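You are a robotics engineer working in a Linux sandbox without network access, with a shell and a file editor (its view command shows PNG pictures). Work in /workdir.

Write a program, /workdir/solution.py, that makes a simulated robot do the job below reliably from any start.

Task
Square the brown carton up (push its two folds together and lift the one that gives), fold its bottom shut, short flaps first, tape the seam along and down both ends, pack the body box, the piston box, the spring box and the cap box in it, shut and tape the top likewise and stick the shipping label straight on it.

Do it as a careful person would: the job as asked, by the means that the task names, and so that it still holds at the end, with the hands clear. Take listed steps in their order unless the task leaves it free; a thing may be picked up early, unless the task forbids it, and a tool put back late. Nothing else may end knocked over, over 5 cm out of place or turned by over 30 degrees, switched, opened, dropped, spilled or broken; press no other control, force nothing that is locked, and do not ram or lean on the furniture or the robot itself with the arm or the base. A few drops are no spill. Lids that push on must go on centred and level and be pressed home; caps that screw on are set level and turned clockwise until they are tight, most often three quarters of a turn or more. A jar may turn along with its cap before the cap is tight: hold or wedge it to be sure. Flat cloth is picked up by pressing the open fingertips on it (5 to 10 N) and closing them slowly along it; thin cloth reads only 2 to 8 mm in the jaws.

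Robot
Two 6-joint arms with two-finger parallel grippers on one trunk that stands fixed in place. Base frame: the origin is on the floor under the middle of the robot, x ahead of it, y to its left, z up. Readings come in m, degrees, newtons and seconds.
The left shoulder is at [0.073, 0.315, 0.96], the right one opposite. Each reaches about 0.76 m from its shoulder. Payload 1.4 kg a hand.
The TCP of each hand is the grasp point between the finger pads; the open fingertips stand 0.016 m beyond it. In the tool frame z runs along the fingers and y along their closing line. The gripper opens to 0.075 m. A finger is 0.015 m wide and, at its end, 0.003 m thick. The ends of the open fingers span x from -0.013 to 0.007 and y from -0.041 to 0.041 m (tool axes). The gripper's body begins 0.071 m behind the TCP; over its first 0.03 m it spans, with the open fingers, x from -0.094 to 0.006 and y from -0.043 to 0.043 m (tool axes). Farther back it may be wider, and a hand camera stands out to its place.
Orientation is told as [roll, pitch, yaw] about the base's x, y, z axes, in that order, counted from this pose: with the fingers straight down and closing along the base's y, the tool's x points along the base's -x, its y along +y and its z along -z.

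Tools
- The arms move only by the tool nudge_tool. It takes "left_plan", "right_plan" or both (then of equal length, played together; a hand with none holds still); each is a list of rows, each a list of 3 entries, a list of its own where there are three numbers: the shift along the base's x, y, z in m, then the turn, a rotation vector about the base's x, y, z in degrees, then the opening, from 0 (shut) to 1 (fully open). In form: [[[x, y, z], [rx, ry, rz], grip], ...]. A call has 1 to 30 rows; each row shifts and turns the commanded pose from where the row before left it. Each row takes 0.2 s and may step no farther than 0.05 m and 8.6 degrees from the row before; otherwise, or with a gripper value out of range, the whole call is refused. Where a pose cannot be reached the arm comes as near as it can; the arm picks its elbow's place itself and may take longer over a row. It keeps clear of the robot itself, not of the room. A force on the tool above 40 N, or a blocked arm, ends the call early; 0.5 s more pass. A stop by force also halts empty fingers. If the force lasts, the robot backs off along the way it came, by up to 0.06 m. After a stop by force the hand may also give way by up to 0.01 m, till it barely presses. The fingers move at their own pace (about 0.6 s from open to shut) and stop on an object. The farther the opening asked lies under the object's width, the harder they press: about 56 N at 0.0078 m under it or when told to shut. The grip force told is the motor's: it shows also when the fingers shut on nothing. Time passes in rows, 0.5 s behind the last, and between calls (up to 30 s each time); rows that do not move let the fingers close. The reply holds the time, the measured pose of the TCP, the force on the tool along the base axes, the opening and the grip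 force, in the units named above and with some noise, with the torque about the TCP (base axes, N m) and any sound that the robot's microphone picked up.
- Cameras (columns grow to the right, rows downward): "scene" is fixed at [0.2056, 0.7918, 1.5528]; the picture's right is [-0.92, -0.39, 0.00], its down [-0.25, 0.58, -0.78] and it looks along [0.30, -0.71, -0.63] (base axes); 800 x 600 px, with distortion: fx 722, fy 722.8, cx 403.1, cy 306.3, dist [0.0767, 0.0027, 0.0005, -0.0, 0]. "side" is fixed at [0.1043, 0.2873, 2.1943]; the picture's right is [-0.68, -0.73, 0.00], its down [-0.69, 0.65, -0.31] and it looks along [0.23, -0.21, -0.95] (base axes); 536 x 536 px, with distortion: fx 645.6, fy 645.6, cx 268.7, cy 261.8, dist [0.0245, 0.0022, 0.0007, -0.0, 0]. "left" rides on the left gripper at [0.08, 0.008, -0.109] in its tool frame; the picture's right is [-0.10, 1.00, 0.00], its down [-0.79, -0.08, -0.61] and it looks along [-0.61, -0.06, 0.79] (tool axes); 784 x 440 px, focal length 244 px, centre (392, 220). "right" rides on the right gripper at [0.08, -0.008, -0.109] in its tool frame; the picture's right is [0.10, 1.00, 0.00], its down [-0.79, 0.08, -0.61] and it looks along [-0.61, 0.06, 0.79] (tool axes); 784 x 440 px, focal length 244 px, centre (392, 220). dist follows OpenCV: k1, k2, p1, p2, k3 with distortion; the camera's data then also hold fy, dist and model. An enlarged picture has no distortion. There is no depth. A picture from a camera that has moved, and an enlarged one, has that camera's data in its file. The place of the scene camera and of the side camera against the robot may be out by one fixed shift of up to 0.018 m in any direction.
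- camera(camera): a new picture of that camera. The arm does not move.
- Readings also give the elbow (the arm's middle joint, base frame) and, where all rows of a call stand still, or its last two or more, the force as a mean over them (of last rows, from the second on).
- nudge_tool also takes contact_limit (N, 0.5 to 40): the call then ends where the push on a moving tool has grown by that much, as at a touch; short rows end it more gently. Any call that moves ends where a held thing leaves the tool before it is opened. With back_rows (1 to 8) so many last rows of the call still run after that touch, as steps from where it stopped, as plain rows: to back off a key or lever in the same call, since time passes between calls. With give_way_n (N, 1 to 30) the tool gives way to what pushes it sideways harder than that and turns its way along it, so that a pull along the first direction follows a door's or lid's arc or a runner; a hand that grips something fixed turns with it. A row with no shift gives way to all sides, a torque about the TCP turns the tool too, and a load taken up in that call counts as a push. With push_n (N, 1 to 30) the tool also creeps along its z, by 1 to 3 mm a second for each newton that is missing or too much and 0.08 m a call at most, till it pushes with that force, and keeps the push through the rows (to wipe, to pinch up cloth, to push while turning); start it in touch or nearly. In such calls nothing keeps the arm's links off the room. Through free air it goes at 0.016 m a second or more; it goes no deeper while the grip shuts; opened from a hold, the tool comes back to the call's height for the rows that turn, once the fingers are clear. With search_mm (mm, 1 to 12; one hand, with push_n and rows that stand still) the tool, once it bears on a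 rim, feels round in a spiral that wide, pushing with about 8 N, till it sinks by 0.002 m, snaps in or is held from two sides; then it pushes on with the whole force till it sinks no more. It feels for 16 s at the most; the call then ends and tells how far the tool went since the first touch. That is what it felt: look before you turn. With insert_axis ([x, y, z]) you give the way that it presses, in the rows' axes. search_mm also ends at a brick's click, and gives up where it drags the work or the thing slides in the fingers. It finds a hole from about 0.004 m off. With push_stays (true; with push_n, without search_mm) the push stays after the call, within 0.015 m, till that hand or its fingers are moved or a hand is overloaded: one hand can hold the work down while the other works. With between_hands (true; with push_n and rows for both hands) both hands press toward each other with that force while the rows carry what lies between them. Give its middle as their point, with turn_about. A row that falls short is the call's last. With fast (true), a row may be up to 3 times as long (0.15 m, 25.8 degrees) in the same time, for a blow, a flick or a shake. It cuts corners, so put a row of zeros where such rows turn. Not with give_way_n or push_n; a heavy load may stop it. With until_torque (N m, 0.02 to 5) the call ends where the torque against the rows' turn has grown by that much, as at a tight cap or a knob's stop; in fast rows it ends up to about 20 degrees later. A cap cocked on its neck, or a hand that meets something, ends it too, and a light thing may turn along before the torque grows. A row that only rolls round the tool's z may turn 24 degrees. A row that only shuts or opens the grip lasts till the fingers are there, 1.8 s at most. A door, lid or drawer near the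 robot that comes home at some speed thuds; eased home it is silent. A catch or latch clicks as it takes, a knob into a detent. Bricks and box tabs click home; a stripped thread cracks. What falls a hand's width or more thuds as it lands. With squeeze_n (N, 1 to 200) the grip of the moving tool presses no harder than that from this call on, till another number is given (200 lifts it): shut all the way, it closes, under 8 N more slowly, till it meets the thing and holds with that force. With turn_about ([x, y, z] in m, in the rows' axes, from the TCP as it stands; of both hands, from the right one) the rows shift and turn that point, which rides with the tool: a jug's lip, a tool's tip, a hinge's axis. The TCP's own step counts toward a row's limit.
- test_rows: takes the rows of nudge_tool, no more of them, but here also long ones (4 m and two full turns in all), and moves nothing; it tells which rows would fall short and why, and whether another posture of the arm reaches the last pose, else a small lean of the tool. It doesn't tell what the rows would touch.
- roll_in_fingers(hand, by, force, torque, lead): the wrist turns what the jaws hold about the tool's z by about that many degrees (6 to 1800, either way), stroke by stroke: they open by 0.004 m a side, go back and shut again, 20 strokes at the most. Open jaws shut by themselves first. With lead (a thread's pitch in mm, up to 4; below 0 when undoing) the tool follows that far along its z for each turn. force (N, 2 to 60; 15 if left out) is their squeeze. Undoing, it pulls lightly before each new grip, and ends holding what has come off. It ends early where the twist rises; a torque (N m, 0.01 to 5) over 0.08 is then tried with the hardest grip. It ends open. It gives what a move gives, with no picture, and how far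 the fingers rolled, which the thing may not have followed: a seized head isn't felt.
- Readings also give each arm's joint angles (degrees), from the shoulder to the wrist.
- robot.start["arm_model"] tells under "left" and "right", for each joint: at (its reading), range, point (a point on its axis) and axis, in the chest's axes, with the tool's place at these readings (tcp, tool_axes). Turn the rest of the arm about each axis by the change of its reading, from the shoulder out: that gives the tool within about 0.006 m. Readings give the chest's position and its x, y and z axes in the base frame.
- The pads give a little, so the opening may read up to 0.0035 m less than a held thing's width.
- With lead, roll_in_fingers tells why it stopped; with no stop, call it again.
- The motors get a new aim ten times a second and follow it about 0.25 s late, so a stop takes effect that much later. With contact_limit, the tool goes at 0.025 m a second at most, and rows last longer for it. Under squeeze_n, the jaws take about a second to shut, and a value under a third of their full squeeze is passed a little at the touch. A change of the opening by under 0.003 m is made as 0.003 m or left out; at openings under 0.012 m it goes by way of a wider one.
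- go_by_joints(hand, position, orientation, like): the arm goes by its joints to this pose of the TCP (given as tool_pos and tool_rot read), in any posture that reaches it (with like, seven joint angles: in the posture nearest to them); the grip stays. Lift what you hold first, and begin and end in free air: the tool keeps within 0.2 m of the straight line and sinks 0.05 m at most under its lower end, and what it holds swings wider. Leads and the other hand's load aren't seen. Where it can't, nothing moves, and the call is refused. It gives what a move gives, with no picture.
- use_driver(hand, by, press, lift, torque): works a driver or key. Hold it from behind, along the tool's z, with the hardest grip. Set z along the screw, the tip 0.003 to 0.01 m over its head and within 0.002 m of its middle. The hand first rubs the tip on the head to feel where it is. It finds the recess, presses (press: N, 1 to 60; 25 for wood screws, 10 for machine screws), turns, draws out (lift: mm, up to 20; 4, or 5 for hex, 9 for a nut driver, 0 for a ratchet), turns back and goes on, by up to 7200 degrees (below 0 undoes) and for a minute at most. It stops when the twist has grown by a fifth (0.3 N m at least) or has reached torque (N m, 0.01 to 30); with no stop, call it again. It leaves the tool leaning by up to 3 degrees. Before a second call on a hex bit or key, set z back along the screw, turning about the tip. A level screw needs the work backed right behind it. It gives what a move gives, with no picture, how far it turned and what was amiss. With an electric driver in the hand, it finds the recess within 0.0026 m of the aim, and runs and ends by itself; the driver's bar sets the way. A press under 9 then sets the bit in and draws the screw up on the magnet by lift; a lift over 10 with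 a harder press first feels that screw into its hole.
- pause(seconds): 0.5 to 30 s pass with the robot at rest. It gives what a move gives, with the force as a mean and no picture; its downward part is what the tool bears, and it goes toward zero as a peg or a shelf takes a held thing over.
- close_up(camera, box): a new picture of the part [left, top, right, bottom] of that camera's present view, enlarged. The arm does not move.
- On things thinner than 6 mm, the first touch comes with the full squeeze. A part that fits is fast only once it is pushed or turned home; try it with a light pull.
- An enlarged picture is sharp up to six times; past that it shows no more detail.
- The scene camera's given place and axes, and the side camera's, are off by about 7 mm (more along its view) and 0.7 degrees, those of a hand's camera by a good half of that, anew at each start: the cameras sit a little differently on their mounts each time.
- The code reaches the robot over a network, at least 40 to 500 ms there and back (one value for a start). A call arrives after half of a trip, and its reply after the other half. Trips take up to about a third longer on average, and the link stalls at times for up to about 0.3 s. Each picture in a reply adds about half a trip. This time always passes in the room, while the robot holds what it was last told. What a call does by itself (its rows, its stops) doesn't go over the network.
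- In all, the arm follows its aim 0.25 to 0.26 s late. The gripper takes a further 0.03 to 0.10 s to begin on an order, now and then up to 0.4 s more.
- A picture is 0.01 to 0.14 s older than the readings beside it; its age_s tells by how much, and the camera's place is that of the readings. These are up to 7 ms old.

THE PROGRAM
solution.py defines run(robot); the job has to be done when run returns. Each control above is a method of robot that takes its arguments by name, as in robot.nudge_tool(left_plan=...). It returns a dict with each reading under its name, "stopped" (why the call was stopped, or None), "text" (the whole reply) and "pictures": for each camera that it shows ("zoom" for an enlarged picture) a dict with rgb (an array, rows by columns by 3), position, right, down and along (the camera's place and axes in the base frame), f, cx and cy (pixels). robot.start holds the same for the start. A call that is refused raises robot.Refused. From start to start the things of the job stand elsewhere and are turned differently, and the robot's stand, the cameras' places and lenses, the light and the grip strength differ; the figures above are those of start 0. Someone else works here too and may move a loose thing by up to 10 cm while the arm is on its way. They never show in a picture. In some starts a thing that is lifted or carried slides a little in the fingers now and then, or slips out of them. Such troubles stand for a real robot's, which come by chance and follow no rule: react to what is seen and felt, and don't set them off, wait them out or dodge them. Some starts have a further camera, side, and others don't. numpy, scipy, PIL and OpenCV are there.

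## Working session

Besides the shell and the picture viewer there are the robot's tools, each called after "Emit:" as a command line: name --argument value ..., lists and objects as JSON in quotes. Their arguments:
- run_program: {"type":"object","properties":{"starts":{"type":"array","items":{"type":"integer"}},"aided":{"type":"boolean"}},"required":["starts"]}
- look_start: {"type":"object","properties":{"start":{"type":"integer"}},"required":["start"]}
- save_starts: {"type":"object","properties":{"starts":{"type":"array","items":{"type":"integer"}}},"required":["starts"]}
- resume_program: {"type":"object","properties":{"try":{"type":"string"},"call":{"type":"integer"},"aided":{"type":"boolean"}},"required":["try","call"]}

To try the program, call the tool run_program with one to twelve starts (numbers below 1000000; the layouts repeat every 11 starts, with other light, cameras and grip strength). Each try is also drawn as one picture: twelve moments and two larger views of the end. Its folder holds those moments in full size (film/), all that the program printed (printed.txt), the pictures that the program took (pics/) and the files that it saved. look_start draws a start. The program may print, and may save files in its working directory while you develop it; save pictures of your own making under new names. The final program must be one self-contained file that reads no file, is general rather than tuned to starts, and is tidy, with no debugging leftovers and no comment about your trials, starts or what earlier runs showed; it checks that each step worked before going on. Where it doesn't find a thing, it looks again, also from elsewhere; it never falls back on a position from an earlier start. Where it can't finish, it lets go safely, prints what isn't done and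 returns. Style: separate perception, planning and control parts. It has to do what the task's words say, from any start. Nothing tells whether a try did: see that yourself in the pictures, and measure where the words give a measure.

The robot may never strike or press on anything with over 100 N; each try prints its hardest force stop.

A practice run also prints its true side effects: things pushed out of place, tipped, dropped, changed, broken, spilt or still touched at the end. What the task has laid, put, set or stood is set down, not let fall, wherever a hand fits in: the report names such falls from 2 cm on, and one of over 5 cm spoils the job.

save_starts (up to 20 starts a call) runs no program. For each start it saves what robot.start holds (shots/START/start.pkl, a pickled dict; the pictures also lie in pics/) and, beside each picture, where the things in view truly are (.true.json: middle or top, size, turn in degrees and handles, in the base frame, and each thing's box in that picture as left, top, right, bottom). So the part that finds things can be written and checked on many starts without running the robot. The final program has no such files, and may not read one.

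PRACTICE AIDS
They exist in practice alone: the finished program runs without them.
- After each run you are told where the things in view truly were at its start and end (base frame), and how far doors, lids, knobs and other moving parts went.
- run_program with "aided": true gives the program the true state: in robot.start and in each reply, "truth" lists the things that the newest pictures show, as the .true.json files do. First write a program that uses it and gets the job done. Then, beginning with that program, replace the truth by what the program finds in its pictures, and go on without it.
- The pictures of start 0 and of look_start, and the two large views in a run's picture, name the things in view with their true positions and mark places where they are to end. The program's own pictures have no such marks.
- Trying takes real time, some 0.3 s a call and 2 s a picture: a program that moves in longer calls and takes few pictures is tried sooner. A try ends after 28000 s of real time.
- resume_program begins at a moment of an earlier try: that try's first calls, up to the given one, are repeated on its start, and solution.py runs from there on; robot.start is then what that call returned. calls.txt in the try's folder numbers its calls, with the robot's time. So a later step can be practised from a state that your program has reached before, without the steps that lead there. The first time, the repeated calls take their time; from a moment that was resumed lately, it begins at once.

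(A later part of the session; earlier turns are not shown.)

Emit:
run_program --starts '[78,79,80,81,82,83,84,85,86,87,88,89]'

```text
start 78: the program ran to its end; ended at 1713 s after 1090 calls; force stops 0; side effects: none; picture: runs/080_start78/film.png
truly, at the start (base frame, m): brown carton middle [0.421, 0.008, 0.742], turned -69.0 degrees; body box middle [0.393, 0.292, 0.762], turned -88.0 degrees; brown carton inside top [0.382, -0.007, 0.818], turned -69.0 degrees; piston box middle [0.393, 0.204, 0.762], turned -93.0 degrees; spring box middle [0.515, 0.292, 0.762], turned -91.0 degrees; cap box middle [0.515, 0.204, 0.762], turned -87.0 degrees; shipping label middle [0.381, -0.491, 0.815], turned -101.0 degrees; label feeder middle [0.406, -0.496, 0.777], turned -101.0 degrees; red tape gun middle [0.481, -0.298, 0.769], turned -2.0 degrees; brown carton right bottom flap middle [0.41, -0.189, 0.744], turned to -0.0 degrees (shut 90.0, open 0.0); brown carton back bottom flap middle [0.396, -0.163, 0.751], turned to 0.0 degrees (shut 90.0, open 0.0); brown carton back wall middle [0.476, -0.131, 0.751], turned to 178.0 degrees (shut 90.0, open 0.0); grey goods tray middle [0.454, 0.248, 0.745], turned -90.0 degrees; blue t-shirt middle [0.652, -0.569, 0.78], its own corners (two of the hem, then the upper outer ends) [[0.696, -0.628, 0.745], [0.648, -0.592, 0.745], [0.659, -0.47, 0.745], [0.735, -0.608, 0.745]], the middle of its top edge [0.645, -0.544, 0.801], 17% lying open; shirt basket middle [0.65, -0.565, 0.765], turned -90.0 degrees
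truly, at the end (base frame, m): brown carton middle [0.523, 0.083, 0.79], turned 8.0 degrees; shipping label middle [0.537, -0.031, 0.84], turned -84.0 degrees; label feeder middle [0.406, -0.496, 0.777], turned -101.0 degrees; red tape gun middle [0.48, -0.299, 0.769], turned -3.0 degrees; grey goods tray middle [0.454, 0.248, 0.745], turned -90.0 degrees; brown carton front top flap middle [0.528, 0.045, 0.838], turned to 90.1 degrees (shut 90.0, open 0.0); brown carton left top flap middle [0.467, -0.002, 0.834], turned to 89.8 degrees (shut 90.0, open 0.0); brown carton left wall middle [0.429, -0.008, 0.79], turned to 89.2 degrees (shut 90.0, open 0.0); brown carton back wall middle [0.547, -0.069, 0.79], turned to 90.8 degrees (shut 90.0, open 0.0); brown carton back top flap middle [0.541, -0.031, 0.838], turned to 90.0 degrees (shut 90.0, open 0.0); orange t-shirt middle [0.652, 0.491, 0.78], its own corners (two of the hem, then the upper outer ends) [[0.696, 0.432, 0.745], [0.648, 0.468, 0.745], [0.659, 0.59, 0.745], [0.735, 0.452, 0.745]], the middle of its top edge [0.645, 0.516, 0.801], 17% lying open
truly, parts that move: brown carton right bottom flap turns from 90 (shut) to 0 (open) degrees: -0 at the start, -0 to 142.3 on the way, 89.7 at the end; brown carton back bottom flap turns from 90 (shut) to 0 (open) degrees: 0 at the start, -5.9 to 90.3 on the way, 90 at the end; brown carton back wall turns from 90 (shut) to 0 (open) degrees: 178 at the start, 45.4 to 178 on the way, 90.8 at the end; brown carton left wall turns from 90 (shut) to 0 (open) degrees: 2 at the start, 2 to 134.6 on the way, 89.2 at the end; brown carton left top flap turns from 90 (shut) to 0 (open) degrees: 0 at the start, -5.1 to 130.6 on the way, 89.8 at the end; brown carton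 left bottom flap turns from 90 (shut) to 0 (open) degrees: 0 at the start, 0 to 141.2 on the way, 89.7 at the end; brown carton front bottom flap turns from 90 (shut) to 0 (open) degrees: 0 at the start, -2.3 to 90.3 on the way, 89.9 at the end; brown carton front top flap turns from 90 (shut) to 0 (open) degrees: 0 at the start, -0.5 to 90.3 on the way, 90.1 at the end
Trying again: the body box has been moved
Trying again: an arm was stopped (stopped in row 5 (left hand): the held thing left the tool; the commanded pose is now the measured one)
Trying again: the tape does not unroll
Trying again: the tape does not unroll
The carton is packed, taped and labelled.

start 79: the program ran to its end; ended at 1789 s after 915 calls; force stops 0; side effects: none; picture: runs/080_start79/film.png
truly, at the start (base frame, m): brown carton middle [0.398, 0.115, 0.742], turned -84.0 degrees; body box middle [0.329, 0.384, 0.762], turned -89.0 degrees; brown carton inside top [0.356, 0.111, 0.818], turned -84.0 degrees; piston box middle [0.328, 0.296, 0.762], turned -94.0 degrees; spring box middle [0.451, 0.382, 0.762], turned -92.0 degrees; cap box middle [0.45, 0.294, 0.762], turned -88.0 degrees; shipping label middle [0.331, -0.387, 0.815], turned -80.0 degrees; brown carton back bottom flap middle [0.328, -0.043, 0.751], turned to 0.0 degrees (shut 90.0, open 0.0); brown carton right bottom flap middle [0.335, -0.072, 0.744], turned to -0.0 degrees (shut 90.0, open 0.0); grey goods tray middle [0.39, 0.339, 0.745], turned -91.0 degrees; brown carton back wall middle [0.414, -0.034, 0.751], turned to 178.0 degrees (shut 90.0, open 0.0); brown carton front bottom flap middle [0.312, 0.106, 0.742], turned to 0.0 degrees (shut 90.0, open 0.0); brown carton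 right wall middle [0.417, -0.064, 0.744], turned to 2.0 degrees (shut 90.0, open 0.0); brown carton left bottom flap middle [0.313, 0.137, 0.748], turned to 0.0 degrees (shut 90.0, open 0.0); brown carton left wall middle [0.395, 0.145, 0.748], turned to 2.0 degrees (shut 90.0, open 0.0); brown carton back top flap middle [0.499, -0.024, 0.751], turned to 0.0 degrees (shut 90.0, open 0.0)
truly, at the end (base frame, m): brown carton middle [0.437, 0.067, 0.79], turned 15.0 degrees; shipping label middle [0.464, -0.039, 0.84], turned -74.0 degrees; label feeder middle [0.357, -0.382, 0.777], turned -80.0 degrees; grey goods tray middle [0.39, 0.339, 0.745], turned -91.0 degrees; red tape gun middle [0.42, -0.219, 0.769], turned 1.0 degrees; brown carton front top flap middle [0.447, 0.031, 0.838], turned to 90.1 degrees (shut 90.0, open 0.0); brown carton left top flap middle [0.391, -0.024, 0.834], turned to 89.8 degrees (shut 90.0, open 0.0); blue t-shirt middle [0.602, -0.469, 0.78], its own corners (two of the hem, then the upper outer ends) [[0.647, -0.528, 0.745], [0.598, -0.492, 0.745], [0.609, -0.37, 0.745], [0.685, -0.507, 0.745]], the middle of its top edge [0.595, -0.444, 0.801], 17% lying open; brown carton back top flap middle [0.469, -0.044, 0.838], turned to 89.9 degrees (shut 90.0, open 0.0); brown carton left wall middle [0.355, -0.034, 0.79], turned to 89.1 degrees (shut 90.0, open 0.0); brown carton back wall middle [0.479, -0.081, 0.79], turned to 90.9 degrees (shut 90.0, open 0.0); shirt basket middle [0.6, -0.465, 0.765], turned -90.0 degrees; orange t-shirt middle [0.601, 0.591, 0.78], its own corners (two of the hem, then the upper outer ends) [[0.646, 0.532, 0.745], [0.598, 0.568, 0.745], [0.608, 0.69, 0.745], [0.685, 0.553, 0.745]], the middle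 of its top edge [0.595, 0.616, 0.801], 17% lying open; brown carton right top flap middle [0.524, 0.01, 0.834], turned to 89.8 degrees (shut 90.0, open 0.0)
truly, parts that move: brown carton back bottom flap turns from 90 (shut) to 0 (open) degrees: 0 at the start, -6 to 90.3 on the way, 90 at the end; brown carton right bottom flap turns from 90 (shut) to 0 (open) degrees: -0 at the start, -0 to 134.4 on the way, 89.7 at the end; brown carton back wall turns from 90 (shut) to 0 (open) degrees: 178 at the start, 45 to 178 on the way, 90.9 at the end; brown carton front bottom flap turns from 90 (shut) to 0 (open) degrees: 0 at the start, -2.3 to 90.3 on the way, 90 at the end; brown carton right wall turns from 90 (shut) to 0 (open) degrees: 2 at the start, 2 to 135 on the way, 89.1 at the end; brown carton left bottom flap turns from 90 (shut) to 0 (open) degrees: 0 at the start, 0 to 144.5 on the way, 89.7 at the end; brown carton left wall turns from 90 (shut) to 0 (open) degrees: 2 at the start, 2 to 123.3 on the way, 89.1 at the end; brown carton back top flap turns from 90 (shut) to 0 (open) degrees: 0 at the start, -2.6 to 90.3 on the way, 89.9 at the end
The carton is packed, taped and labelled.

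start 80: the program ran to its end; ended at 1396 s after 930 calls; force stops 0; side effects: none; picture: runs/080_start80/film.png
truly, at the start (base frame, m): brown carton middle [0.42, 0.167, 0.742], turned -78.0 degrees; body box middle [0.387, 0.437, 0.762], turned -88.0 degrees; brown carton inside top [0.379, 0.158, 0.818], turned -78.0 degrees; piston box middle [0.387, 0.349, 0.762], turned -93.0 degrees; spring box middle [0.509, 0.437, 0.762], turned -91.0 degrees; cap box middle [0.509, 0.349, 0.762], turned -87.0 degrees; shipping label middle [0.422, -0.337, 0.815], turned -97.0 degrees; brown carton back bottom flap middle [0.367, 0.002, 0.751], turned to 0.0 degrees (shut 90.0, open 0.0); brown carton front bottom flap middle [0.336, 0.149, 0.742], turned to 0.0 degrees (shut 90.0, open 0.0); brown carton left bottom flap middle [0.333, 0.179, 0.748], turned to 0.0 degrees (shut 90.0, open 0.0); brown carton back wall middle [0.451, 0.02, 0.751], turned to 178.0 degrees (shut 90.0, open 0.0); grey goods tray middle [0.448, 0.393, 0.745], turned -90.0 degrees; brown carton left wall middle [0.414, 0.196, 0.748], turned to 2.0 degrees (shut 90.0, open 0.0); brown carton back top flap middle [0.536, 0.038, 0.751], turned to 0.0 degrees (shut 90.0, open 0.0); brown carton left top flap middle [0.494, 0.213, 0.748], turned to 0.0 degrees (shut 90.0, open 0.0); red tape gun middle [0.461, -0.164, 0.769], turned -3.0 degrees
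truly, at the end (base frame, m): brown carton middle [0.509, -0.041, 0.79], turned -180.0 degrees; shipping label middle [0.513, 0.064, 0.84], turned -92.0 degrees; label feeder middle [0.448, -0.34, 0.777], turned -98.0 degrees; grey goods tray middle [0.448, 0.393, 0.745], turned -90.0 degrees; red tape gun middle [0.457, -0.166, 0.769], turned -3.0 degrees; brown carton right top flap middle [0.441, 0.035, 0.834], turned to 89.7 degrees (shut 90.0, open 0.0); brown carton back top flap middle [0.51, 0.075, 0.838], turned to 90.0 degrees (shut 90.0, open 0.0); brown carton back wall middle [0.51, 0.113, 0.79], turned to 89.5 degrees (shut 90.0, open 0.0); brown carton right wall middle [0.403, 0.036, 0.79], turned to 90.5 degrees (shut 90.0, open 0.0); blue t-shirt middle [0.652, -0.419, 0.78], its own corners (two of the hem, then the upper outer ends) [[0.696, -0.478, 0.745], [0.648, -0.442, 0.745], [0.659, -0.32, 0.745], [0.735, -0.458, 0.745]], the middle of its top edge [0.645, -0.394, 0.801], 17% lying open
truly, parts that move: brown carton back bottom flap turns from 90 (shut) to 0 (open) degrees: 0 at the start, -7.2 to 90.3 on the way, 89.9 at the end; brown carton front bottom flap turns from 90 (shut) to 0 (open) degrees: 0 at the start, -2.5 to 90.4 on the way, 89.9 at the end; brown carton left bottom flap turns from 90 (shut) to 0 (open) degrees: 0 at the start, 0 to 141.9 on the way, 89.7 at the end; brown carton back wall turns from 90 (shut) to 0 (open) degrees: 178 at the start, 45 to 178 on the way, 89.5 at the end; brown carton left wall turns from 90 (shut) to 0 (open) degrees: 2 at the start, 2 to 131.4 on the way, 90.5 at the end; brown carton back top flap turns from 90 (shut) to 0 (open) degrees: 0 at the start, -0.6 to 90.3 on the way, 90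 at the end; brown carton left top flap turns from 90 (shut) to 0 (open) degrees: 0 at the start, -4.9 to 129.4 on the way, 89.7 at the end; brown carton front top flap turns from 90 (shut) to 0 (open) degrees: 0 at the start, -0.7 to 90.3 on the way, 90 at the end
The carton is packed, taped and labelled.

start 81: the program ran to its end; ended at 1518 s after 929 calls; force stops 0; side effects: none; picture: runs/080_start81/film.png
truly, at the start (base frame, m): brown carton middle [0.458, 0.032, 0.742], turned 19.0 degrees; body box middle [0.388, 0.326, 0.762], turned -83.0 degrees; brown carton inside top [0.471, -0.009, 0.819], turned 19.0 degrees; piston box middle [0.396, 0.238, 0.762], turned -88.0 degrees; spring box middle [0.51, 0.336, 0.762], turned -86.0 degrees; cap box middle [0.517, 0.249, 0.762], turned -82.0 degrees; shipping label middle [0.423, -0.428, 0.815], turned -103.0 degrees; brown carton left bottom flap middle [0.456, -0.056, 0.748], turned to 0.0 degrees (shut 90.0, open 0.0); brown carton left wall middle [0.429, 0.022, 0.749], turned to 2.0 degrees (shut 90.0, open 0.0); brown carton front bottom flap middle [0.486, -0.05, 0.742], turned to 0.3 degrees (shut 90.0, open 0.0); brown carton left top flap middle [0.402, 0.1, 0.749], turned to 0.0 degrees (shut 90.0, open 0.0); red tape gun middle [0.472, -0.261, 0.769], turned 6.0 degrees; brown carton front top flap middle [0.43, 0.113, 0.743], turned to 0.0 degrees (shut 90.0, open 0.0); brown carton back bottom flap middle [0.627, -0.001, 0.751], turned to 0.0 degrees (shut 90.0, open 0.0); brown carton back wall middle [0.599, 0.08, 0.751], turned to 178.0 degrees (shut 90.0, open 0.0); brown carton back top flap middle [0.571, 0.162, 0.752], turned to -0.4 degrees (shut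 90.0, open 0.0)
truly, at the end (base frame, m): brown carton middle [0.519, -0.106, 0.79], turned 170.0 degrees; shipping label middle [0.537, -0.006, 0.84], turned -100.0 degrees; label feeder middle [0.449, -0.433, 0.777], turned -103.0 degrees; grey goods tray middle [0.453, 0.287, 0.745], turned -85.0 degrees; red tape gun middle [0.471, -0.264, 0.769], turned 6.0 degrees; brown carton front top flap middle [0.526, -0.068, 0.838], turned to 90.0 degrees (shut 90.0, open 0.0); brown carton right top flap middle [0.465, -0.018, 0.834], turned to 89.7 degrees (shut 90.0, open 0.0); brown carton right wall middle [0.427, -0.012, 0.79], turned to 89.6 degrees (shut 90.0, open 0.0)
truly, parts that move: brown carton left bottom flap turns from 90 (shut) to 0 (open) degrees: 0 at the start, -0.2 to 141.3 on the way, 89.7 at the end; brown carton left wall turns from 90 (shut) to 0 (open) degrees: 2 at the start, 2 to 135 on the way, 89.6 at the end; brown carton front bottom flap turns from 90 (shut) to 0 (open) degrees: 0.3 at the start, -2.3 to 90.3 on the way, 89.9 at the end; brown carton left top flap turns from 90 (shut) to 0 (open) degrees: 0 at the start, -5 to 133.1 on the way, 89.7 at the end; brown carton front top flap turns from 90 (shut) to 0 (open) degrees: 0 at the start, -0.8 to 90.3 on the way, 90 at the end; brown carton back bottom flap turns from 90 (shut) to 0 (open) degrees: 0 at the start, -6.9 to 90.3 on the way, 90 at the end; brown carton back wall turns from 90 (shut) to 0 (open) degrees: 178 at the start, 45 to 178 on the way, 90.4 at the end; brown carton back top flap turns from 90 (shut) to 0 (open) degrees: -0.4 at the start, -1.9 to 90.3 on the way, 90 at the end
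Trying again: the cap box has been moved
The carton is packed, taped and labelled.

start 82: the program ran to its end; ended at 1731 s after 1168 calls; force stops 0; side effects: none; picture: runs/080_start82/film.png
truly, at the start (base frame, m): brown carton middle [0.545, 0.173, 0.742], turned -88.0 degrees; body box middle [0.437, 0.437, 0.762], turned -88.0 degrees; brown carton inside top [0.503, 0.172, 0.818], turned -88.0 degrees; piston box middle [0.437, 0.349, 0.762], turned -93.0 degrees; spring box middle [0.559, 0.437, 0.762], turned -91.0 degrees; cap box middle [0.559, 0.349, 0.762], turned -87.0 degrees; shipping label middle [0.433, -0.351, 0.815], turned -106.0 degrees; brown carton back bottom flap middle [0.464, 0.021, 0.751], turned to 0.0 degrees (shut 90.0, open 0.0); brown carton right bottom flap middle [0.468, -0.009, 0.744], turned to -0.0 degrees (shut 90.0, open 0.0); brown carton front bottom flap middle [0.459, 0.171, 0.742], turned to 0.0 degrees (shut 90.0, open 0.0); brown carton left bottom flap middle [0.462, 0.201, 0.748], turned to 0.0 degrees (shut 90.0, open 0.0); brown carton back wall middle [0.55, 0.023, 0.751], turned to 178.0 degrees (shut 90.0, open 0.0); brown carton left wall middle [0.544, 0.203, 0.748], turned to 2.0 degrees (shut 90.0, open 0.0); red tape gun middle [0.538, -0.175, 0.769], turned -2.0 degrees; brown carton back top flap middle [0.636, 0.026, 0.751], turned to 0.0 degrees (shut 90.0, open 0.0); grey goods tray middle [0.498, 0.393, 0.745], turned -90.0 degrees
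truly, at the end (base frame, m): brown carton middle [0.556, -0.063, 0.79], turned -177.0 degrees; shipping label middle [0.552, 0.043, 0.84], turned -88.0 degrees; label feeder middle [0.458, -0.358, 0.777], turned -106.0 degrees; grey goods tray middle [0.498, 0.393, 0.745], turned -90.0 degrees; red tape gun middle [0.535, -0.175, 0.769], turned -1.0 degrees; brown carton back wall middle [0.548, 0.09, 0.79], turned to 90.5 degrees (shut 90.0, open 0.0); brown carton back top flap middle [0.549, 0.052, 0.838], turned to 90.0 degrees (shut 90.0, open 0.0); brown carton right top flap middle [0.483, 0.01, 0.834], turned to 89.7 degrees (shut 90.0, open 0.0); brown carton right wall middle [0.445, 0.008, 0.79], turned to 89.5 degrees (shut 90.0, open 0.0)
truly, parts that move: brown carton back bottom flap turns from 90 (shut) to 0 (open) degrees: 0 at the start, -7.3 to 90.3 on the way, 89.9 at the end; brown carton right bottom flap turns from 90 (shut) to 0 (open) degrees: -0 at the start, -0 to 141 on the way, 89.7 at the end; brown carton front bottom flap turns from 90 (shut) to 0 (open) degrees: 0 at the start, -2.3 to 90.3 on the way, 89.9 at the end; brown carton left bottom flap turns from 90 (shut) to 0 (open) degrees: 0 at the start, 0 to 144.9 on the way, 89.7 at the end; brown carton back wall turns from 90 (shut) to 0 (open) degrees: 178 at the start, 45 to 178 on the way, 90.5 at the end; brown carton left wall turns from 90 (shut) to 0 (open) degrees: 2 at the start, 2 to 135 on the way, 89.5 at the end; brown carton back top flap turns from 90 (shut) to 0 (open) degrees: 0 at the start, -0.1 to 90.3 on the way, 90 at the end; brown carton left top flap turns from 90 (shut) to 0 (open) degrees: 0 at the start, -5.1 to 133.1 on the way, 89.7 at the end
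Trying again: the carton does not stay square
Trying again: the piston box has been moved
Trying again: an arm was stopped (stopped in row 8 (right hand): the held thing left the tool; the commanded pose is now the measured one)
The carton is packed, taped and labelled.

start 83: the program ran to its end; ended at 1362 s after 935 calls; force stops 0; side effects: none; picture: runs/080_start83/film.png
truly, at the start (base frame, m): brown carton middle [0.403, 0.165, 0.742], turned -90.0 degrees; body box middle [0.337, 0.437, 0.762], turned -88.0 degrees; brown carton inside top [0.361, 0.165, 0.818], turned -90.0 degrees; piston box middle [0.337, 0.349, 0.762], turned -93.0 degrees; spring box middle [0.459, 0.437, 0.762], turned -91.0 degrees; cap box middle [0.459, 0.349, 0.762], turned -87.0 degrees; shipping label middle [0.377, -0.33, 0.815], turned -90.0 degrees; brown carton back bottom flap middle [0.317, 0.015, 0.751], turned to 0.0 degrees (shut 90.0, open 0.0); brown carton back wall middle [0.403, 0.015, 0.751], turned to 178.0 degrees (shut 90.0, open 0.0); brown carton front bottom flap middle [0.317, 0.165, 0.742], turned to 0.0 degrees (shut 90.0, open 0.0); grey goods tray middle [0.398, 0.393, 0.745], turned -90.0 degrees; brown carton left bottom flap middle [0.321, 0.195, 0.748], turned to 0.0 degrees (shut 90.0, open 0.0); brown carton back top flap middle [0.49, 0.015, 0.751], turned to 0.0 degrees (shut 90.0, open 0.0); brown carton left wall middle [0.403, 0.195, 0.748], turned to 2.0 degrees (shut 90.0, open 0.0); red tape gun middle [0.443, -0.185, 0.769], turned 0.0 degrees; brown carton front top flap middle [0.49, 0.165, 0.742], turned to 0.0 degrees (shut 90.0, open 0.0)
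truly, at the end (base frame, m): brown carton middle [0.455, -0.063, 0.79], turned 173.0 degrees; shipping label middle [0.463, -0.021, 0.84], turned -97.0 degrees; label feeder middle [0.403, -0.33, 0.777], turned -90.0 degrees; grey goods tray middle [0.398, 0.393, 0.745], turned -90.0 degrees; red tape gun middle [0.447, -0.183, 0.769], turned 1.0 degrees; brown carton back top flap middle [0.469, 0.052, 0.838], turned to 90.0 degrees (shut 90.0, open 0.0); brown carton back wall middle [0.474, 0.089, 0.79], turned to 90.2 degrees (shut 90.0, open 0.0); brown carton right top flap middle [0.397, 0.022, 0.834], turned to 89.8 degrees (shut 90.0, open 0.0); blue t-shirt middle [0.602, -0.419, 0.78], its own corners (two of the hem, then the upper outer ends) [[0.647, -0.478, 0.745], [0.598, -0.442, 0.745], [0.609, -0.32, 0.745], [0.685, -0.457, 0.745]], the middle of its top edge [0.595, -0.394, 0.801], 17% lying open; brown carton right wall middle [0.359, 0.027, 0.79], turned to 89.8 degrees (shut 90.0, open 0.0); brown carton front top flap middle [0.46, -0.025, 0.838], turned to 90.1 degrees (shut 90.0, open 0.0); shirt basket middle [0.6, -0.415, 0.765], turned -90.0 degrees
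truly, parts that move: brown carton back bottom flap turns from 90 (shut) to 0 (open) degrees: 0 at the start, -7.3 to 90.3 on the way, 90 at the end; brown carton back wall turns from 90 (shut) to 0 (open) degrees: 178 at the start, 45 to 178 on the way, 90.2 at the end; brown carton front bottom flap turns from 90 (shut) to 0 (open) degrees: 0 at the start, -2.2 to 90.3 on the way, 90 at the end; brown carton left bottom flap turns from 90 (shut) to 0 (open) degrees: 0 at the start, 0 to 142.2 on the way, 89.7 at the end; brown carton back top flap turns from 90 (shut) to 0 (open) degrees: 0 at the start, 0 to 90.3 on the way, 90 at the end; brown carton left wall turns from 90 (shut) to 0 (open) degrees: 2 at the start, 2 to 135 on the way, 89.8 at the end; brown carton front top flap turns from 90 (shut) to 0 (open) degrees: 0 at the start, -0.7 to 90.3 on the way, 90.1 at the end; brown carton left top flap turns from 90 (shut) to 0 (open) degrees: 0 at the start, -5.2 to 132.7 on the way, 89.8 at the end
Trying again: an arm was stopped (stopped in row 7 (right hand): the held thing left the tool; the commanded pose is now the measured one)
The carton is packed, taped and labelled.

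start 84: the program ran to its end; ended at 1680 s after 946 calls; force stops 0; side effects: none; picture: runs/080_start84/film.png
truly, at the start (base frame, m): brown carton middle [0.422, 0.057, 0.742], turned -72.0 degrees; body box middle [0.387, 0.341, 0.762], turned -89.0 degrees; brown carton inside top [0.382, 0.043, 0.818], turned -72.0 degrees; piston box middle [0.385, 0.253, 0.762], turned -94.0 degrees; spring box middle [0.509, 0.339, 0.762], turned -92.0 degrees; cap box middle [0.507, 0.251, 0.762], turned -88.0 degrees; shipping label middle [0.429, -0.471, 0.815], turned -83.0 degrees; brown carton front bottom flap middle [0.34, 0.03, 0.742], turned to 0.0 degrees (shut 90.0, open 0.0); brown carton left bottom flap middle [0.335, 0.059, 0.748], turned to 0.0 degrees (shut 90.0, open 0.0); brown carton back bottom flap middle [0.387, -0.113, 0.751], turned to 0.0 degrees (shut 90.0, open 0.0); grey goods tray middle [0.447, 0.296, 0.745], turned -91.0 degrees; brown carton left wall middle [0.413, 0.085, 0.748], turned to 2.0 degrees (shut 90.0, open 0.0); brown carton back wall middle [0.469, -0.086, 0.751], turned to 178.0 degrees (shut 90.0, open 0.0); brown carton left top flap middle [0.491, 0.111, 0.748], turned to 0.0 degrees (shut 90.0, open 0.0); brown carton front top flap middle [0.504, 0.084, 0.742], turned to 0.0 degrees (shut 90.0, open 0.0); brown carton back top flap middle [0.551, -0.059, 0.751], turned to 0.0 degrees (shut 90.0, open 0.0)
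truly, at the end (base frame, m): brown carton middle [0.533, -0.072, 0.79], turned -168.0 degrees; shipping label middle [0.526, -0.032, 0.84], turned -79.0 degrees; label feeder middle [0.455, -0.467, 0.777], turned -83.0 degrees; grey goods tray middle [0.447, 0.296, 0.745], turned -91.0 degrees; red tape gun middle [0.456, -0.296, 0.769], turned -2.0 degrees; brown carton back wall middle [0.501, 0.078, 0.79], turned to 90.2 degrees (shut 90.0, open 0.0); brown carton right top flap middle [0.45, -0.011, 0.834], turned to 89.7 degrees (shut 90.0, open 0.0); brown carton back top flap middle [0.509, 0.041, 0.838], turned to 89.7 degrees (shut 90.0, open 0.0); brown carton right wall middle [0.413, -0.019, 0.79], turned to 89.8 degrees (shut 90.0, open 0.0); brown carton front top flap middle [0.525, -0.034, 0.838], turned to 90.0 degrees (shut 90.0, open 0.0)
truly, parts that move: brown carton front bottom flap turns from 90 (shut) to 0 (open) degrees: 0 at the start, -2.3 to 90.3 on the way, 89.9 at the end; brown carton left bottom flap turns from 90 (shut) to 0 (open) degrees: 0 at the start, 0 to 141.4 on the way, 89.7 at the end; brown carton back bottom flap turns from 90 (shut) to 0 (open) degrees: 0 at the start, -7.5 to 90.3 on the way, 89.9 at the end; brown carton left wall turns from 90 (shut) to 0 (open) degrees: 2 at the start, 2 to 133.2 on the way, 89.8 at the end; brown carton back wall turns from 90 (shut) to 0 (open) degrees: 178 at the start, 46.8 to 178 on the way, 90.2 at the end; brown carton left top flap turns from 90 (shut) to 0 (open) degrees: 0 at the start, -5 to 133.1 on the way, 89.7 at the end; brown carton front top flap turns from 90 (shut) to 0 (open) degrees: 0 at the start, -0.5 to 90.3 on the way, 90 at the end; brown carton back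 top flap turns from 90 (shut) to 0 (open) degrees: 0 at the start, -1.5 to 90.3 on the way, 89.7 at the end
The carton is packed, taped and labelled.

start 85: the program ran to its end; ended at 1575 s after 1014 calls; force stops 0; side effects: none; picture: runs/080_start85/film.png
truly, at the start (base frame, m): brown carton middle [0.455, 0.102, 0.742], turned -72.0 degrees; body box middle [0.437, 0.387, 0.762], turned -88.0 degrees; brown carton inside top [0.415, 0.089, 0.818], turned -72.0 degrees; piston box middle [0.437, 0.299, 0.762], turned -93.0 degrees; spring box middle [0.559, 0.387, 0.762], turned -91.0 degrees; cap box middle [0.559, 0.299, 0.762], turned -87.0 degrees; shipping label middle [0.435, -0.424, 0.815], turned -98.0 degrees; brown carton back bottom flap middle [0.418, -0.067, 0.751], turned to 0.0 degrees (shut 90.0, open 0.0); brown carton front bottom flap middle [0.373, 0.076, 0.742], turned to 0.0 degrees (shut 90.0, open 0.0); brown carton left bottom flap middle [0.368, 0.106, 0.748], turned to 0.0 degrees (shut 90.0, open 0.0); brown carton back wall middle [0.501, -0.041, 0.751], turned to 178.0 degrees (shut 90.0, open 0.0); brown carton left wall middle [0.446, 0.13, 0.748], turned to 2.0 degrees (shut 90.0, open 0.0); red tape gun middle [0.522, -0.212, 0.769], turned 10.0 degrees; brown carton back top flap middle [0.583, -0.015, 0.751], turned to 0.0 degrees (shut 90.0, open 0.0); brown carton front top flap middle [0.538, 0.128, 0.742], turned to 0.0 degrees (shut 90.0, open 0.0); brown carton left top flap middle [0.525, 0.155, 0.748], turned to 0.0 degrees (shut 90.0, open 0.0)
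truly, at the end (base frame, m): brown carton middle [0.573, 0.087, 0.79], turned 1.0 degrees; shipping label middle [0.567, 0.042, 0.84], turned -89.0 degrees; label feeder middle [0.46, -0.428, 0.777], turned -98.0 degrees; grey goods tray middle [0.498, 0.343, 0.745], turned -90.0 degrees; red tape gun middle [0.518, -0.212, 0.769], turned 11.0 degrees; brown carton left top flap middle [0.505, 0.009, 0.834], turned to 89.8 degrees (shut 90.0, open 0.0)
truly, parts that move: brown carton back bottom flap turns from 90 (shut) to 0 (open) degrees: 0 at the start, -6.7 to 90.3 on the way, 89.9 at the end; brown carton front bottom flap turns from 90 (shut) to 0 (open) degrees: 0 at the start, -2.4 to 90.3 on the way, 89.9 at the end; brown carton left bottom flap turns from 90 (shut) to 0 (open) degrees: 0 at the start, 0 to 142.5 on the way, 89.7 at the end; brown carton back wall turns from 90 (shut) to 0 (open) degrees: 178 at the start, 45.5 to 178 on the way, 90.1 at the end; brown carton left wall turns from 90 (shut) to 0 (open) degrees: 2 at the start, 2 to 131.6 on the way, 89.9 at the end; brown carton back top flap turns from 90 (shut) to 0 (open) degrees: 0 at the start, -1.8 to 90.3 on the way, 89.7 at the end; brown carton front top flap turns from 90 (shut) to 0 (open) degrees: 0 at the start, -1.4 to 90.3 on the way, 90.1 at the end; brown carton left top flap turns from 90 (shut) to 0 (open) degrees: 0 at the start, -5.3 to 133.1 on the way, 89.8 at the end
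Trying again: the tape does not unroll
The carton is packed, taped and labelled.

start 86: the program ran to its end; ended at 861 s after 502 calls; force stops 0; side effects: none; picture: runs/080_start86/film.png
truly, at the start (base frame, m): brown carton middle [0.478, 0.003, 0.742], turned -99.0 degrees; body box middle [0.437, 0.287, 0.762], turned -88.0 degrees; brown carton inside top [0.436, 0.01, 0.818], turned -99.0 degrees; piston box middle [0.437, 0.199, 0.762], turned -93.0 degrees; spring box middle [0.559, 0.287, 0.762], turned -91.0 degrees; cap box middle [0.559, 0.199, 0.762], turned -87.0 degrees; shipping label middle [0.425, -0.48, 0.815], turned -107.0 degrees; label feeder middle [0.45, -0.487, 0.777], turned -107.0 degrees; brown carton right bottom flap middle [0.369, -0.162, 0.744], turned to -0.0 degrees (shut 90.0, open 0.0); brown carton right wall middle [0.45, -0.175, 0.744], turned to 2.0 degrees (shut 90.0, open 0.0); brown carton back bottom flap middle [0.37, -0.132, 0.751], turned to 0.0 degrees (shut 90.0, open 0.0); red tape gun middle [0.572, -0.309, 0.769], turned -2.0 degrees; brown carton back wall middle [0.455, -0.145, 0.751], turned to 178.0 degrees (shut 90.0, open 0.0); brown carton back top flap middle [0.54, -0.158, 0.751], turned to 0.0 degrees (shut 90.0, open 0.0)
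truly, at the end (base frame, m): brown carton middle [0.474, -0.027, 0.864], turned -14.0 degrees; body box middle [0.437, 0.287, 0.762], turned -88.0 degrees; brown carton inside top [0.493, 0.048, 0.906], turned -14.0 degrees; piston box middle [0.437, 0.199, 0.762], turned -93.0 degrees; spring box middle [0.559, 0.287, 0.762], turned -91.0 degrees; cap box middle [0.559, 0.199, 0.762], turned -87.0 degrees; shipping label middle [0.425, -0.48, 0.815], turned -107.0 degrees; red tape gun middle [0.403, -0.343, 0.769], turned -179.0 degrees; label feeder middle [0.45, -0.487, 0.777], turned -107.0 degrees; brown carton left wall middle [0.39, 0.074, 0.864], turned to 89.1 degrees (shut 90.0, open 0.0); brown carton left bottom flap middle [0.427, 0.064, 0.908], turned to 90.0 degrees (shut 90.0, open 0.0); brown carton back wall middle [0.514, 0.122, 0.864], turned to 90.9 degrees (shut 90.0, open 0.0); brown carton back bottom flap middle [0.504, 0.085, 0.912], turned to 90.2 degrees (shut 90.0, open 0.0); grey goods tray middle [0.498, 0.243, 0.745], turned -90.0 degrees; brown carton left top flap middle [0.39, 0.074, 0.782], turned to 0.0 degrees (shut 90.0, open 0.0); brown carton back top flap middle [0.514, 0.121, 0.778], turned to 1.3 degrees (shut 90.0, open 0.0)
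truly, parts that move: brown carton right bottom flap turns from 90 (shut) to 0 (open) degrees: -0 at the start, -0 to 144.5 on the way, 90 at the end; brown carton right wall turns from 90 (shut) to 0 (open) degrees: 2 at the start, 2 to 134.4 on the way, 89.1 at the end; brown carton back bottom flap turns from 90 (shut) to 0 (open) degrees: 0 at the start, -5.2 to 90.3 on the way, 90.2 at the end; brown carton back wall turns from 90 (shut) to 0 (open) degrees: 178 at the start, 45.6 to 178 on the way, 90.9 at the end; brown carton back top flap turns from 90 (shut) to 0 (open) degrees: 0 at the start, 0 to 2.7 on the way, 1.3 at the end; brown carton left bottom flap turns from 90 (shut) to 0 (open) degrees: 0 at the start, 0 to 145.3 on the way, 90 at the end; brown carton right top flap turns from 90 (shut) to 0 (open) degrees: -0 at the start, -0 to -0 on the way, 0 at the end; brown carton front bottom flap turns from 90 (shut) to 0 (open) degrees: 0 at the start, -2.5 to 90.3 on the way, 90.3 at the end
Trying again: the tape does not unroll
Trying again: the tape does not unroll
Trying again: the tape does not unroll
Cannot go on: the tape does not unroll
Not done: shutting and taping the bottom; turning the carton over; packing the boxes; shutting and taping the top; sticking the label on; putting the tape gun back; taking the hands away

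start 87: the program ran to its end; ended at 1561 s after 1068 calls; force stops 0; side effects: none; picture: runs/080_start87/film.png
truly, at the start (base frame, m): brown carton middle [0.505, 0.207, 0.742], turned -66.0 degrees; body box middle [0.44, 0.49, 0.762], turned -88.0 degrees; brown carton inside top [0.466, 0.19, 0.818], turned -66.0 degrees; piston box middle [0.439, 0.402, 0.762], turned -93.0 degrees; spring box middle [0.562, 0.489, 0.762], turned -91.0 degrees; cap box middle [0.561, 0.401, 0.762], turned -87.0 degrees; shipping label middle [0.437, -0.316, 0.815], turned -106.0 degrees; grey goods tray middle [0.5, 0.445, 0.745], turned -90.0 degrees; brown carton left bottom flap middle [0.417, 0.201, 0.748], turned to 0.0 degrees (shut 90.0, open 0.0); brown carton front bottom flap middle [0.426, 0.172, 0.742], turned to 0.0 degrees (shut 90.0, open 0.0); brown carton left wall middle [0.493, 0.234, 0.748], turned to 2.0 degrees (shut 90.0, open 0.0); brown carton back bottom flap middle [0.486, 0.035, 0.751], turned to 0.0 degrees (shut 90.0, open 0.0); brown carton right bottom flap middle [0.501, 0.009, 0.744], turned to -0.0 degrees (shut 90.0, open 0.0); brown carton left top flap middle [0.568, 0.267, 0.748], turned to 0.0 degrees (shut 90.0, open 0.0); brown carton front top flap middle [0.584, 0.241, 0.742], turned to 0.0 degrees (shut 90.0, open 0.0); brown carton back wall middle [0.565, 0.069, 0.751], turned to 178.0 degrees (shut 90.0, open 0.0)
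truly, at the end (base frame, m): brown carton middle [0.562, 0.032, 0.79], turned -167.0 degrees; shipping label middle [0.535, 0.138, 0.84], turned -78.0 degrees; label feeder middle [0.462, -0.323, 0.777], turned -106.0 degrees; grey goods tray middle [0.5, 0.445, 0.745], turned -90.0 degrees; brown carton back top flap middle [0.535, 0.145, 0.838], turned to 90.0 degrees (shut 90.0, open 0.0); brown carton back wall middle [0.527, 0.182, 0.79], turned to 90.6 degrees (shut 90.0, open 0.0); brown carton right top flap middle [0.477, 0.092, 0.834], turned to 89.7 degrees (shut 90.0, open 0.0); brown carton right wall middle [0.44, 0.084, 0.79], turned to 89.4 degrees (shut 90.0, open 0.0); brown carton front top flap middle [0.554, 0.069, 0.838], turned to 90.0 degrees (shut 90.0, open 0.0); brown carton left top flap middle [0.612, 0.122, 0.834], turned to 89.7 degrees (shut 90.0, open 0.0)
truly, parts that move: brown carton left bottom flap turns from 90 (shut) to 0 (open) degrees: 0 at the start, 0 to 146.6 on the way, 89.7 at the end; brown carton front bottom flap turns from 90 (shut) to 0 (open) degrees: 0 at the start, -2.3 to 90.4 on the way, 90 at the end; brown carton left wall turns from 90 (shut) to 0 (open) degrees: 2 at the start, 2 to 135 on the way, 89.4 at the end; brown carton back bottom flap turns from 90 (shut) to 0 (open) degrees: 0 at the start, -2.7 to 90.3 on the way, 90 at the end; brown carton right bottom flap turns from 90 (shut) to 0 (open) degrees: -0 at the start, -0.1 to 143.1 on the way, 89.7 at the end; brown carton left top flap turns from 90 (shut) to 0 (open) degrees: 0 at the start, -5.5 to 133.1 on the way, 89.7 at the end; brown carton front top flap turns from 90 (shut) to 0 (open) degrees: 0 at the start, -2.2 to 90.3 on the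 way, 90 at the end; brown carton back wall turns from 90 (shut) to 0 (open) degrees: 178 at the start, 45 to 178 on the way, 90.6 at the end
Trying again: the box has slid in the fingers
Trying again: the spring box has been moved
The carton is packed, taped and labelled.

start 88: the program ran to its end; ended at 1846 s after 1046 calls; force stops 0; side effects: none; picture: runs/080_start88/film.png
truly, at the start (base frame, m): brown carton middle [0.534, 0.087, 0.742], turned -106.0 degrees; body box middle [0.487, 0.387, 0.762], turned -88.0 degrees; brown carton inside top [0.494, 0.098, 0.818], turned -106.0 degrees; piston box middle [0.487, 0.299, 0.762], turned -93.0 degrees; spring box middle [0.609, 0.387, 0.762], turned -91.0 degrees; cap box middle [0.609, 0.299, 0.762], turned -87.0 degrees; shipping label middle [0.503, -0.382, 0.815], turned -115.0 degrees; brown carton back bottom flap middle [0.41, -0.034, 0.751], turned to 0.0 degrees (shut 90.0, open 0.0); brown carton right bottom flap middle [0.406, -0.064, 0.744], turned to -0.0 degrees (shut 90.0, open 0.0); brown carton back wall middle [0.494, -0.057, 0.751], turned to 178.0 degrees (shut 90.0, open 0.0); brown carton front bottom flap middle [0.451, 0.11, 0.742], turned to 0.0 degrees (shut 90.0, open 0.0); brown carton left bottom flap middle [0.463, 0.138, 0.748], turned to 0.0 degrees (shut 90.0, open 0.0); brown carton left wall middle [0.542, 0.116, 0.748], turned to 2.0 degrees (shut 90.0, open 0.0); brown carton back top flap middle [0.577, -0.081, 0.751], turned to 0.0 degrees (shut 90.0, open 0.0); brown carton front top flap middle [0.617, 0.063, 0.742], turned to 0.0 degrees (shut 90.0, open 0.0); brown carton left top flap middle [0.622, 0.093, 0.748], turned to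 0.0 degrees (shut 90.0, open 0.0)
truly, at the end (base frame, m): brown carton middle [0.551, -0.04, 0.79], turned 176.0 degrees; shipping label middle [0.559, 0.069, 0.84], turned -94.0 degrees; label feeder middle [0.526, -0.393, 0.777], turned -115.0 degrees; grey goods tray middle [0.548, 0.343, 0.745], turned -90.0 degrees; brown carton right top flap middle [0.488, 0.041, 0.834], turned to 89.7 degrees (shut 90.0, open 0.0); brown carton right wall middle [0.45, 0.044, 0.79], turned to 90.0 degrees (shut 90.0, open 0.0); brown carton back top flap middle [0.559, 0.075, 0.838], turned to 89.9 degrees (shut 90.0, open 0.0); brown carton back wall middle [0.562, 0.113, 0.79], turned to 90.0 degrees (shut 90.0, open 0.0); red tape gun middle [0.61, -0.217, 0.769], turned 0.0 degrees
truly, parts that move: brown carton back bottom flap turns from 90 (shut) to 0 (open) degrees: 0 at the start, -6.2 to 90.3 on the way, 89.9 at the end; brown carton right bottom flap turns from 90 (shut) to 0 (open) degrees: -0 at the start, -0 to 141.8 on the way, 89.7 at the end; brown carton back wall turns from 90 (shut) to 0 (open) degrees: 178 at the start, 45 to 178 on the way, 90 at the end; brown carton front bottom flap turns from 90 (shut) to 0 (open) degrees: 0 at the start, -2.2 to 90.3 on the way, 89.9 at the end; brown carton left bottom flap turns from 90 (shut) to 0 (open) degrees: 0 at the start, 0 to 144.5 on the way, 89.7 at the end; brown carton left wall turns from 90 (shut) to 0 (open) degrees: 2 at the start, 2 to 135 on the way, 90 at the end; brown carton back top flap turns from 90 (shut) to 0 (open) degrees: 0 at the start, -0.2 to 90.3 on the way, 89.9 at the end; brown carton front top flap turns from 90 (shut) to 0 (open) degrees: 0 at the start, -0.6 to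 90.3 on the way, 90 at the end
Trying again: the carton does not stay square
The carton is packed, taped and labelled.

start 89: the program ran to its end; ended at 1523 s after 1009 calls; force stops 0; side effects: none; picture: runs/080_start89/film.png
truly, at the start (base frame, m): brown carton middle [0.421, 0.009, 0.742], turned -69.0 degrees; body box middle [0.393, 0.293, 0.762], turned -88.0 degrees; brown carton inside top [0.382, -0.007, 0.818], turned -69.0 degrees; piston box middle [0.393, 0.205, 0.762], turned -93.0 degrees; spring box middle [0.515, 0.292, 0.762], turned -91.0 degrees; cap box middle [0.515, 0.204, 0.762], turned -87.0 degrees; shipping label middle [0.381, -0.491, 0.815], turned -101.0 degrees; brown carton front bottom flap middle [0.341, -0.023, 0.742], turned to 0.0 degrees (shut 90.0, open 0.0); brown carton back bottom flap middle [0.396, -0.163, 0.751], turned to 0.0 degrees (shut 90.0, open 0.0); brown carton left bottom flap middle [0.333, 0.006, 0.748], turned to 0.0 degrees (shut 90.0, open 0.0); grey goods tray middle [0.454, 0.248, 0.745], turned -90.0 degrees; brown carton back wall middle [0.476, -0.131, 0.751], turned to 178.0 degrees (shut 90.0, open 0.0); brown carton left wall middle [0.41, 0.037, 0.748], turned to 2.0 degrees (shut 90.0, open 0.0); brown carton left top flap middle [0.487, 0.067, 0.748], turned to 0.0 degrees (shut 90.0, open 0.0); brown carton front top flap middle [0.501, 0.04, 0.742], turned to 0.0 degrees (shut 90.0, open 0.0); brown carton back top flap middle [0.556, -0.099, 0.751], turned to 0.0 degrees (shut 90.0, open 0.0)
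truly, at the end (base frame, m): brown carton middle [0.504, 0.074, 0.79], turned 12.0 degrees; shipping label middle [0.526, -0.035, 0.84], turned -79.0 degrees; label feeder middle [0.406, -0.496, 0.777], turned -101.0 degrees; grey goods tray middle [0.454, 0.248, 0.745], turned -90.0 degrees; red tape gun middle [0.481, -0.297, 0.769], turned -2.0 degrees; brown carton front top flap middle [0.512, 0.037, 0.838], turned to 89.9 degrees (shut 90.0, open 0.0); brown carton left top flap middle [0.453, -0.015, 0.834], turned to 89.7 degrees (shut 90.0, open 0.0); brown carton left wall middle [0.415, -0.023, 0.79], turned to 90.0 degrees (shut 90.0, open 0.0); brown carton back top flap middle [0.528, -0.039, 0.838], turned to 89.9 degrees (shut 90.0, open 0.0); brown carton back wall middle [0.535, -0.077, 0.79], turned to 90.0 degrees (shut 90.0, open 0.0); orange t-shirt middle [0.652, 0.491, 0.78], its own corners (two of the hem, then the upper outer ends) [[0.696, 0.432, 0.745], [0.648, 0.468, 0.745], [0.658, 0.59, 0.745], [0.735, 0.453, 0.745]], the middle of its top edge [0.645, 0.516, 0.801], 17% lying open
truly, parts that move: brown carton front bottom flap turns from 90 (shut) to 0 (open) degrees: 0 at the start, -2.4 to 90.3 on the way, 90 at the end; brown carton back bottom flap turns from 90 (shut) to 0 (open) degrees: 0 at the start, -6.4 to 90.3 on the way, 89.9 at the end; brown carton left bottom flap turns from 90 (shut) to 0 (open) degrees: 0 at the start, 0 to 138.1 on the way, 89.7 at the end; brown carton back wall turns from 90 (shut) to 0 (open) degrees: 178 at the start, 45 to 178 on the way, 90 at the end; brown carton left wall turns from 90 (shut) to 0 (open) degrees: 2 at the start, 2 to 135 on the way, 90 at the end; brown carton left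 top flap turns from 90 (shut) to 0 (open) degrees: 0 at the start, -5 to 132.7 on the way, 89.7 at the end; brown carton front top flap turns from 90 (shut) to 0 (open) degrees: 0 at the start, -1.2 to 90.3 on the way, 89.9 at the end; brown carton back top flap turns from 90 (shut) to 0 (open) degrees: 0 at the start, -1.4 to 90.3 on the way, 89.9 at the end
Trying again: an arm was stopped (stopped in row 5 (left hand): the held thing left the tool; the commanded pose is now the measured one)
Trying again: the box has slid in the fingers
The carton is packed, taped and labelled.
```

```bash
cd /workdir && python3 tools/ends.py 080; cat tools/ends.py; ls runs/080_start86 runs/080_start86/film; ls runs/080_start86/pics | tail -30; tail -150 runs/080_start86/calls.txt | awk '{printf "%s | ", $0}' | cut -c1-5000
```

```text
"""ends.py run : crops of the carton after the bottom taping and at the end, from the program's own pictures."""
import sys, glob, json, numpy as np, cv2, re
run = sys.argv[1]; tiles = []
for d in sorted(glob.glob('/workdir/runs/%s_start*' % run), key=lambda d: int(d.split('start')[-1])):
    if len(sys.argv) > 2 and d.split('start')[-1] not in sys.argv[2:]: continue
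    f = sorted(glob.glob(d + '/film/*'))[-1]
    im = cv2.imread(f); h = cv2.cvtColor(cv2.GaussianBlur(im, (0, 0), 3), cv2.COLOR_BGR2HSV)
    m = ((h[..., 0] > 9) & (h[..., 0] < 20) & (h[..., 1] > 70) & (h[..., 1] < 160)).astype(np.uint8)
    m[:im.shape[0] // 3] = 0
    m = cv2.morphologyEx(m, cv2.MORPH_OPEN, np.ones((9, 9))); n, l, st, c = cv2.connectedComponentsWithStats(m)
    k = 1 + st[1:, 4].argmax(); x, y = c[k]
    t = cv2.resize(cv2.getRectSubPix(im, (210, 190), (float(x), float(y) - 10)), None, fx=1.8, fy=1.8, interpolation=cv2.INTER_CUBIC)
    cv2.putText(t, d.split('start')[-1], (5, 22), 0, 0.8, (0, 0, 255), 2); tiles.append(t)
tiles += [tiles[0] * 0] * (-len(tiles) % 4)
cv2.imwrite('/workdir/tmp/ends.png', np.vstack([np.hstack(tiles[i:i + 4]) for i in range(0, len(tiles), 4)]))
runs/080_start86:
calls.txt
film
film.png
pics
printed.txt
solution.py

runs/080_start86/film:
00_0s.png
01_97s.png
02_156s.png
03_244s.png
04_371s.png
05_436s.png
06_535s.png
07_576s.png
08_676s.png
09_774s.png
10_834s.png
11_861s.png
484_right.json
484_right.png
487_side.json
487_side.png
488_scene.json
488_scene.png
489_right.json
489_right.png
514_side.json
514_side.png
515_scene.json
515_scene.png
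516_left.json
516_left.png
524_side.json
524_side.png
525_scene.json
525_scene.png
526_left.json
526_left.png
527_right.json
527_right.png
529_side.json
529_side.png
530_scene.json
530_scene.png
531_left.json
531_left.png
532_right.json
532_right.png
353 576.1 s camera | 354 576.3 s camera | 355 576.5 s camera | 356 579.9 s nudge_tool | 357 581.7 s nudge_tool | 358 583.9 s nudge_tool | 359 595.4 s nudge_tool | 360 596.8 s nudge_tool | 361 598.2 s nudge_tool | 362 599.8 s nudge_tool | 363 601.0 s nudge_tool | 364 603.6 s nudge_tool | 365 604.8 s nudge_tool | 366 608.2 s nudge_tool | 367 609.6 s nudge_tool | 368 610.4 s nudge_tool | 369 611.6 s nudge_tool | 370 613.8 s nudge_tool | 371 615.9 s nudge_tool | 372 621.2 s nudge_tool | 373 625.3 s nudge_tool | 374 629.7 s nudge_tool | 375 632.2 s nudge_tool | 376 633.8 s nudge_tool | 377 636.0 s nudge_tool | 378 638.0 s nudge_tool | 379 638.1 s camera | 380 638.2 s camera | 381 638.4 s camera | 382 642.8 s nudge_tool | 383 649.9 s nudge_tool | 384 651.3 s nudge_tool | 385 652.9 s nudge_tool | 386 654.3 s nudge_tool | 387 655.9 s nudge_tool | 388 657.3 s nudge_tool | 389 657.4 s camera | 390 657.5 s camera | 391 657.7 s camera | 392 657.8 s camera | 393 662.2 s nudge_tool | 394 662.3 s camera | 395 662.5 s camera | 396 662.6 s camera | 397 662.8 s camera | 398 668.5 s nudge_tool | 399 668.6 s camera | 400 668.7 s camera | 401 668.9 s camera | 402 669.0 s camera | 403 671.8 s nudge_tool | 404 676.2 s nudge_tool | 405 676.3 s camera | 406 676.5 s camera | 407 676.6 s camera | 408 679.4 s nudge_tool | 409 681.0 s nudge_tool | 410 683.2 s nudge_tool | 411 692.6 s nudge_tool | 412 693.9 s nudge_tool | 413 695.6 s nudge_tool | 414 697.2 s nudge_tool | 415 698.6 s nudge_tool | 416 699.4 s nudge_tool | 417 700.7 s nudge_tool | 418 703.3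 s nudge_tool | 419 704.5 s nudge_tool | 420 707.7 s nudge_tool | 421 709.0 s nudge_tool | 422 711.0 s nudge_tool | 423 712.9 s nudge_tool | 424 718.3 s nudge_tool | 425 722.3 s nudge_tool | 426 726.9 s nudge_tool | 427 729.3 s nudge_tool | 428 730.9 s nudge_tool | 429 733.1 s nudge_tool | 430 735.1 s nudge_tool | 431 735.1 s camera | 432 735.3 s camera | 433 735.5 s camera | 434 739.7 s nudge_tool | 435 746.7 s nudge_tool | 436 748.1 s nudge_tool | 437 749.7 s nudge_tool | 438 751.1 s nudge_tool | 439 752.7 s nudge_tool | 440 754.1 s nudge_tool | 441 754.2 s camera | 442 754.3 s camera | 443 754.5 s camera | 444 754.6 s camera | 445 759.2 s nudge_tool | 446 759.4 s camera | 447 759.5 s camera | 448 759.7 s camera | 449 759.8 s camera | 450 765.7 s nudge_tool | 451 765.8 s camera | 452 765.9 s camera | 453 766.1 s camera | 454 766.2 s camera | 455 769.0 s nudge_tool | 456 773.5 s nudge_tool | 457 773.6 s camera | 458 773.7 s camera | 459 773.9 s camera | 460 776.8 s nudge_tool | 461 778.4 s nudge_tool | 462 780.6 s nudge_tool | 463 789.6 s nudge_tool | 464 791.4 s nudge_tool | 465 793.0 s nudge_tool | 466 794.6 s nudge_tool | 467 796.2 s nudge_tool | 468 797.8 s nudge_tool | 469 800.4 s nudge_tool | 470 801.6 s nudge_tool | 471 804.6 s nudge_tool | 472 806.2 s nudge_tool | 473 807.4 s nudge_tool | 474 809.0 s nudge_tool | 475 811.0 s nudge_tool | 476 816.4 s nudge_tool | 477 820.6 s nudge_tool | 478 825.4 s nudge_tool | 479 827.8 s nudge_tool | 480 829.4 s nudge_tool | 481 831.6 s nudge_tool | 482 833.7 s nudge_tool | 483 833.8 s camera | 484 833.9 s camera | 485 834.1 s camera | 486 838.4 s nudge_tool | 487 845.5 s nudge_tool | 488 847.5 s nudge_tool | 489 849.2 s nudge_tool | 490 850.6 s nudge_tool | 491 852.2 s nudge_tool | 492 853.6 s nudge_tool | 493 853.7 s camera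 | 494 853.8 s camera | 495 854.0 s camera | 496 854.1 s camera | 497 858.8 s nudge_tool | 498 858.9 s camera | 499 859.1 s camera | 500 859.2 s camera | 501 859.4 s camera | 502 861.0 s nudge_tool | 
```

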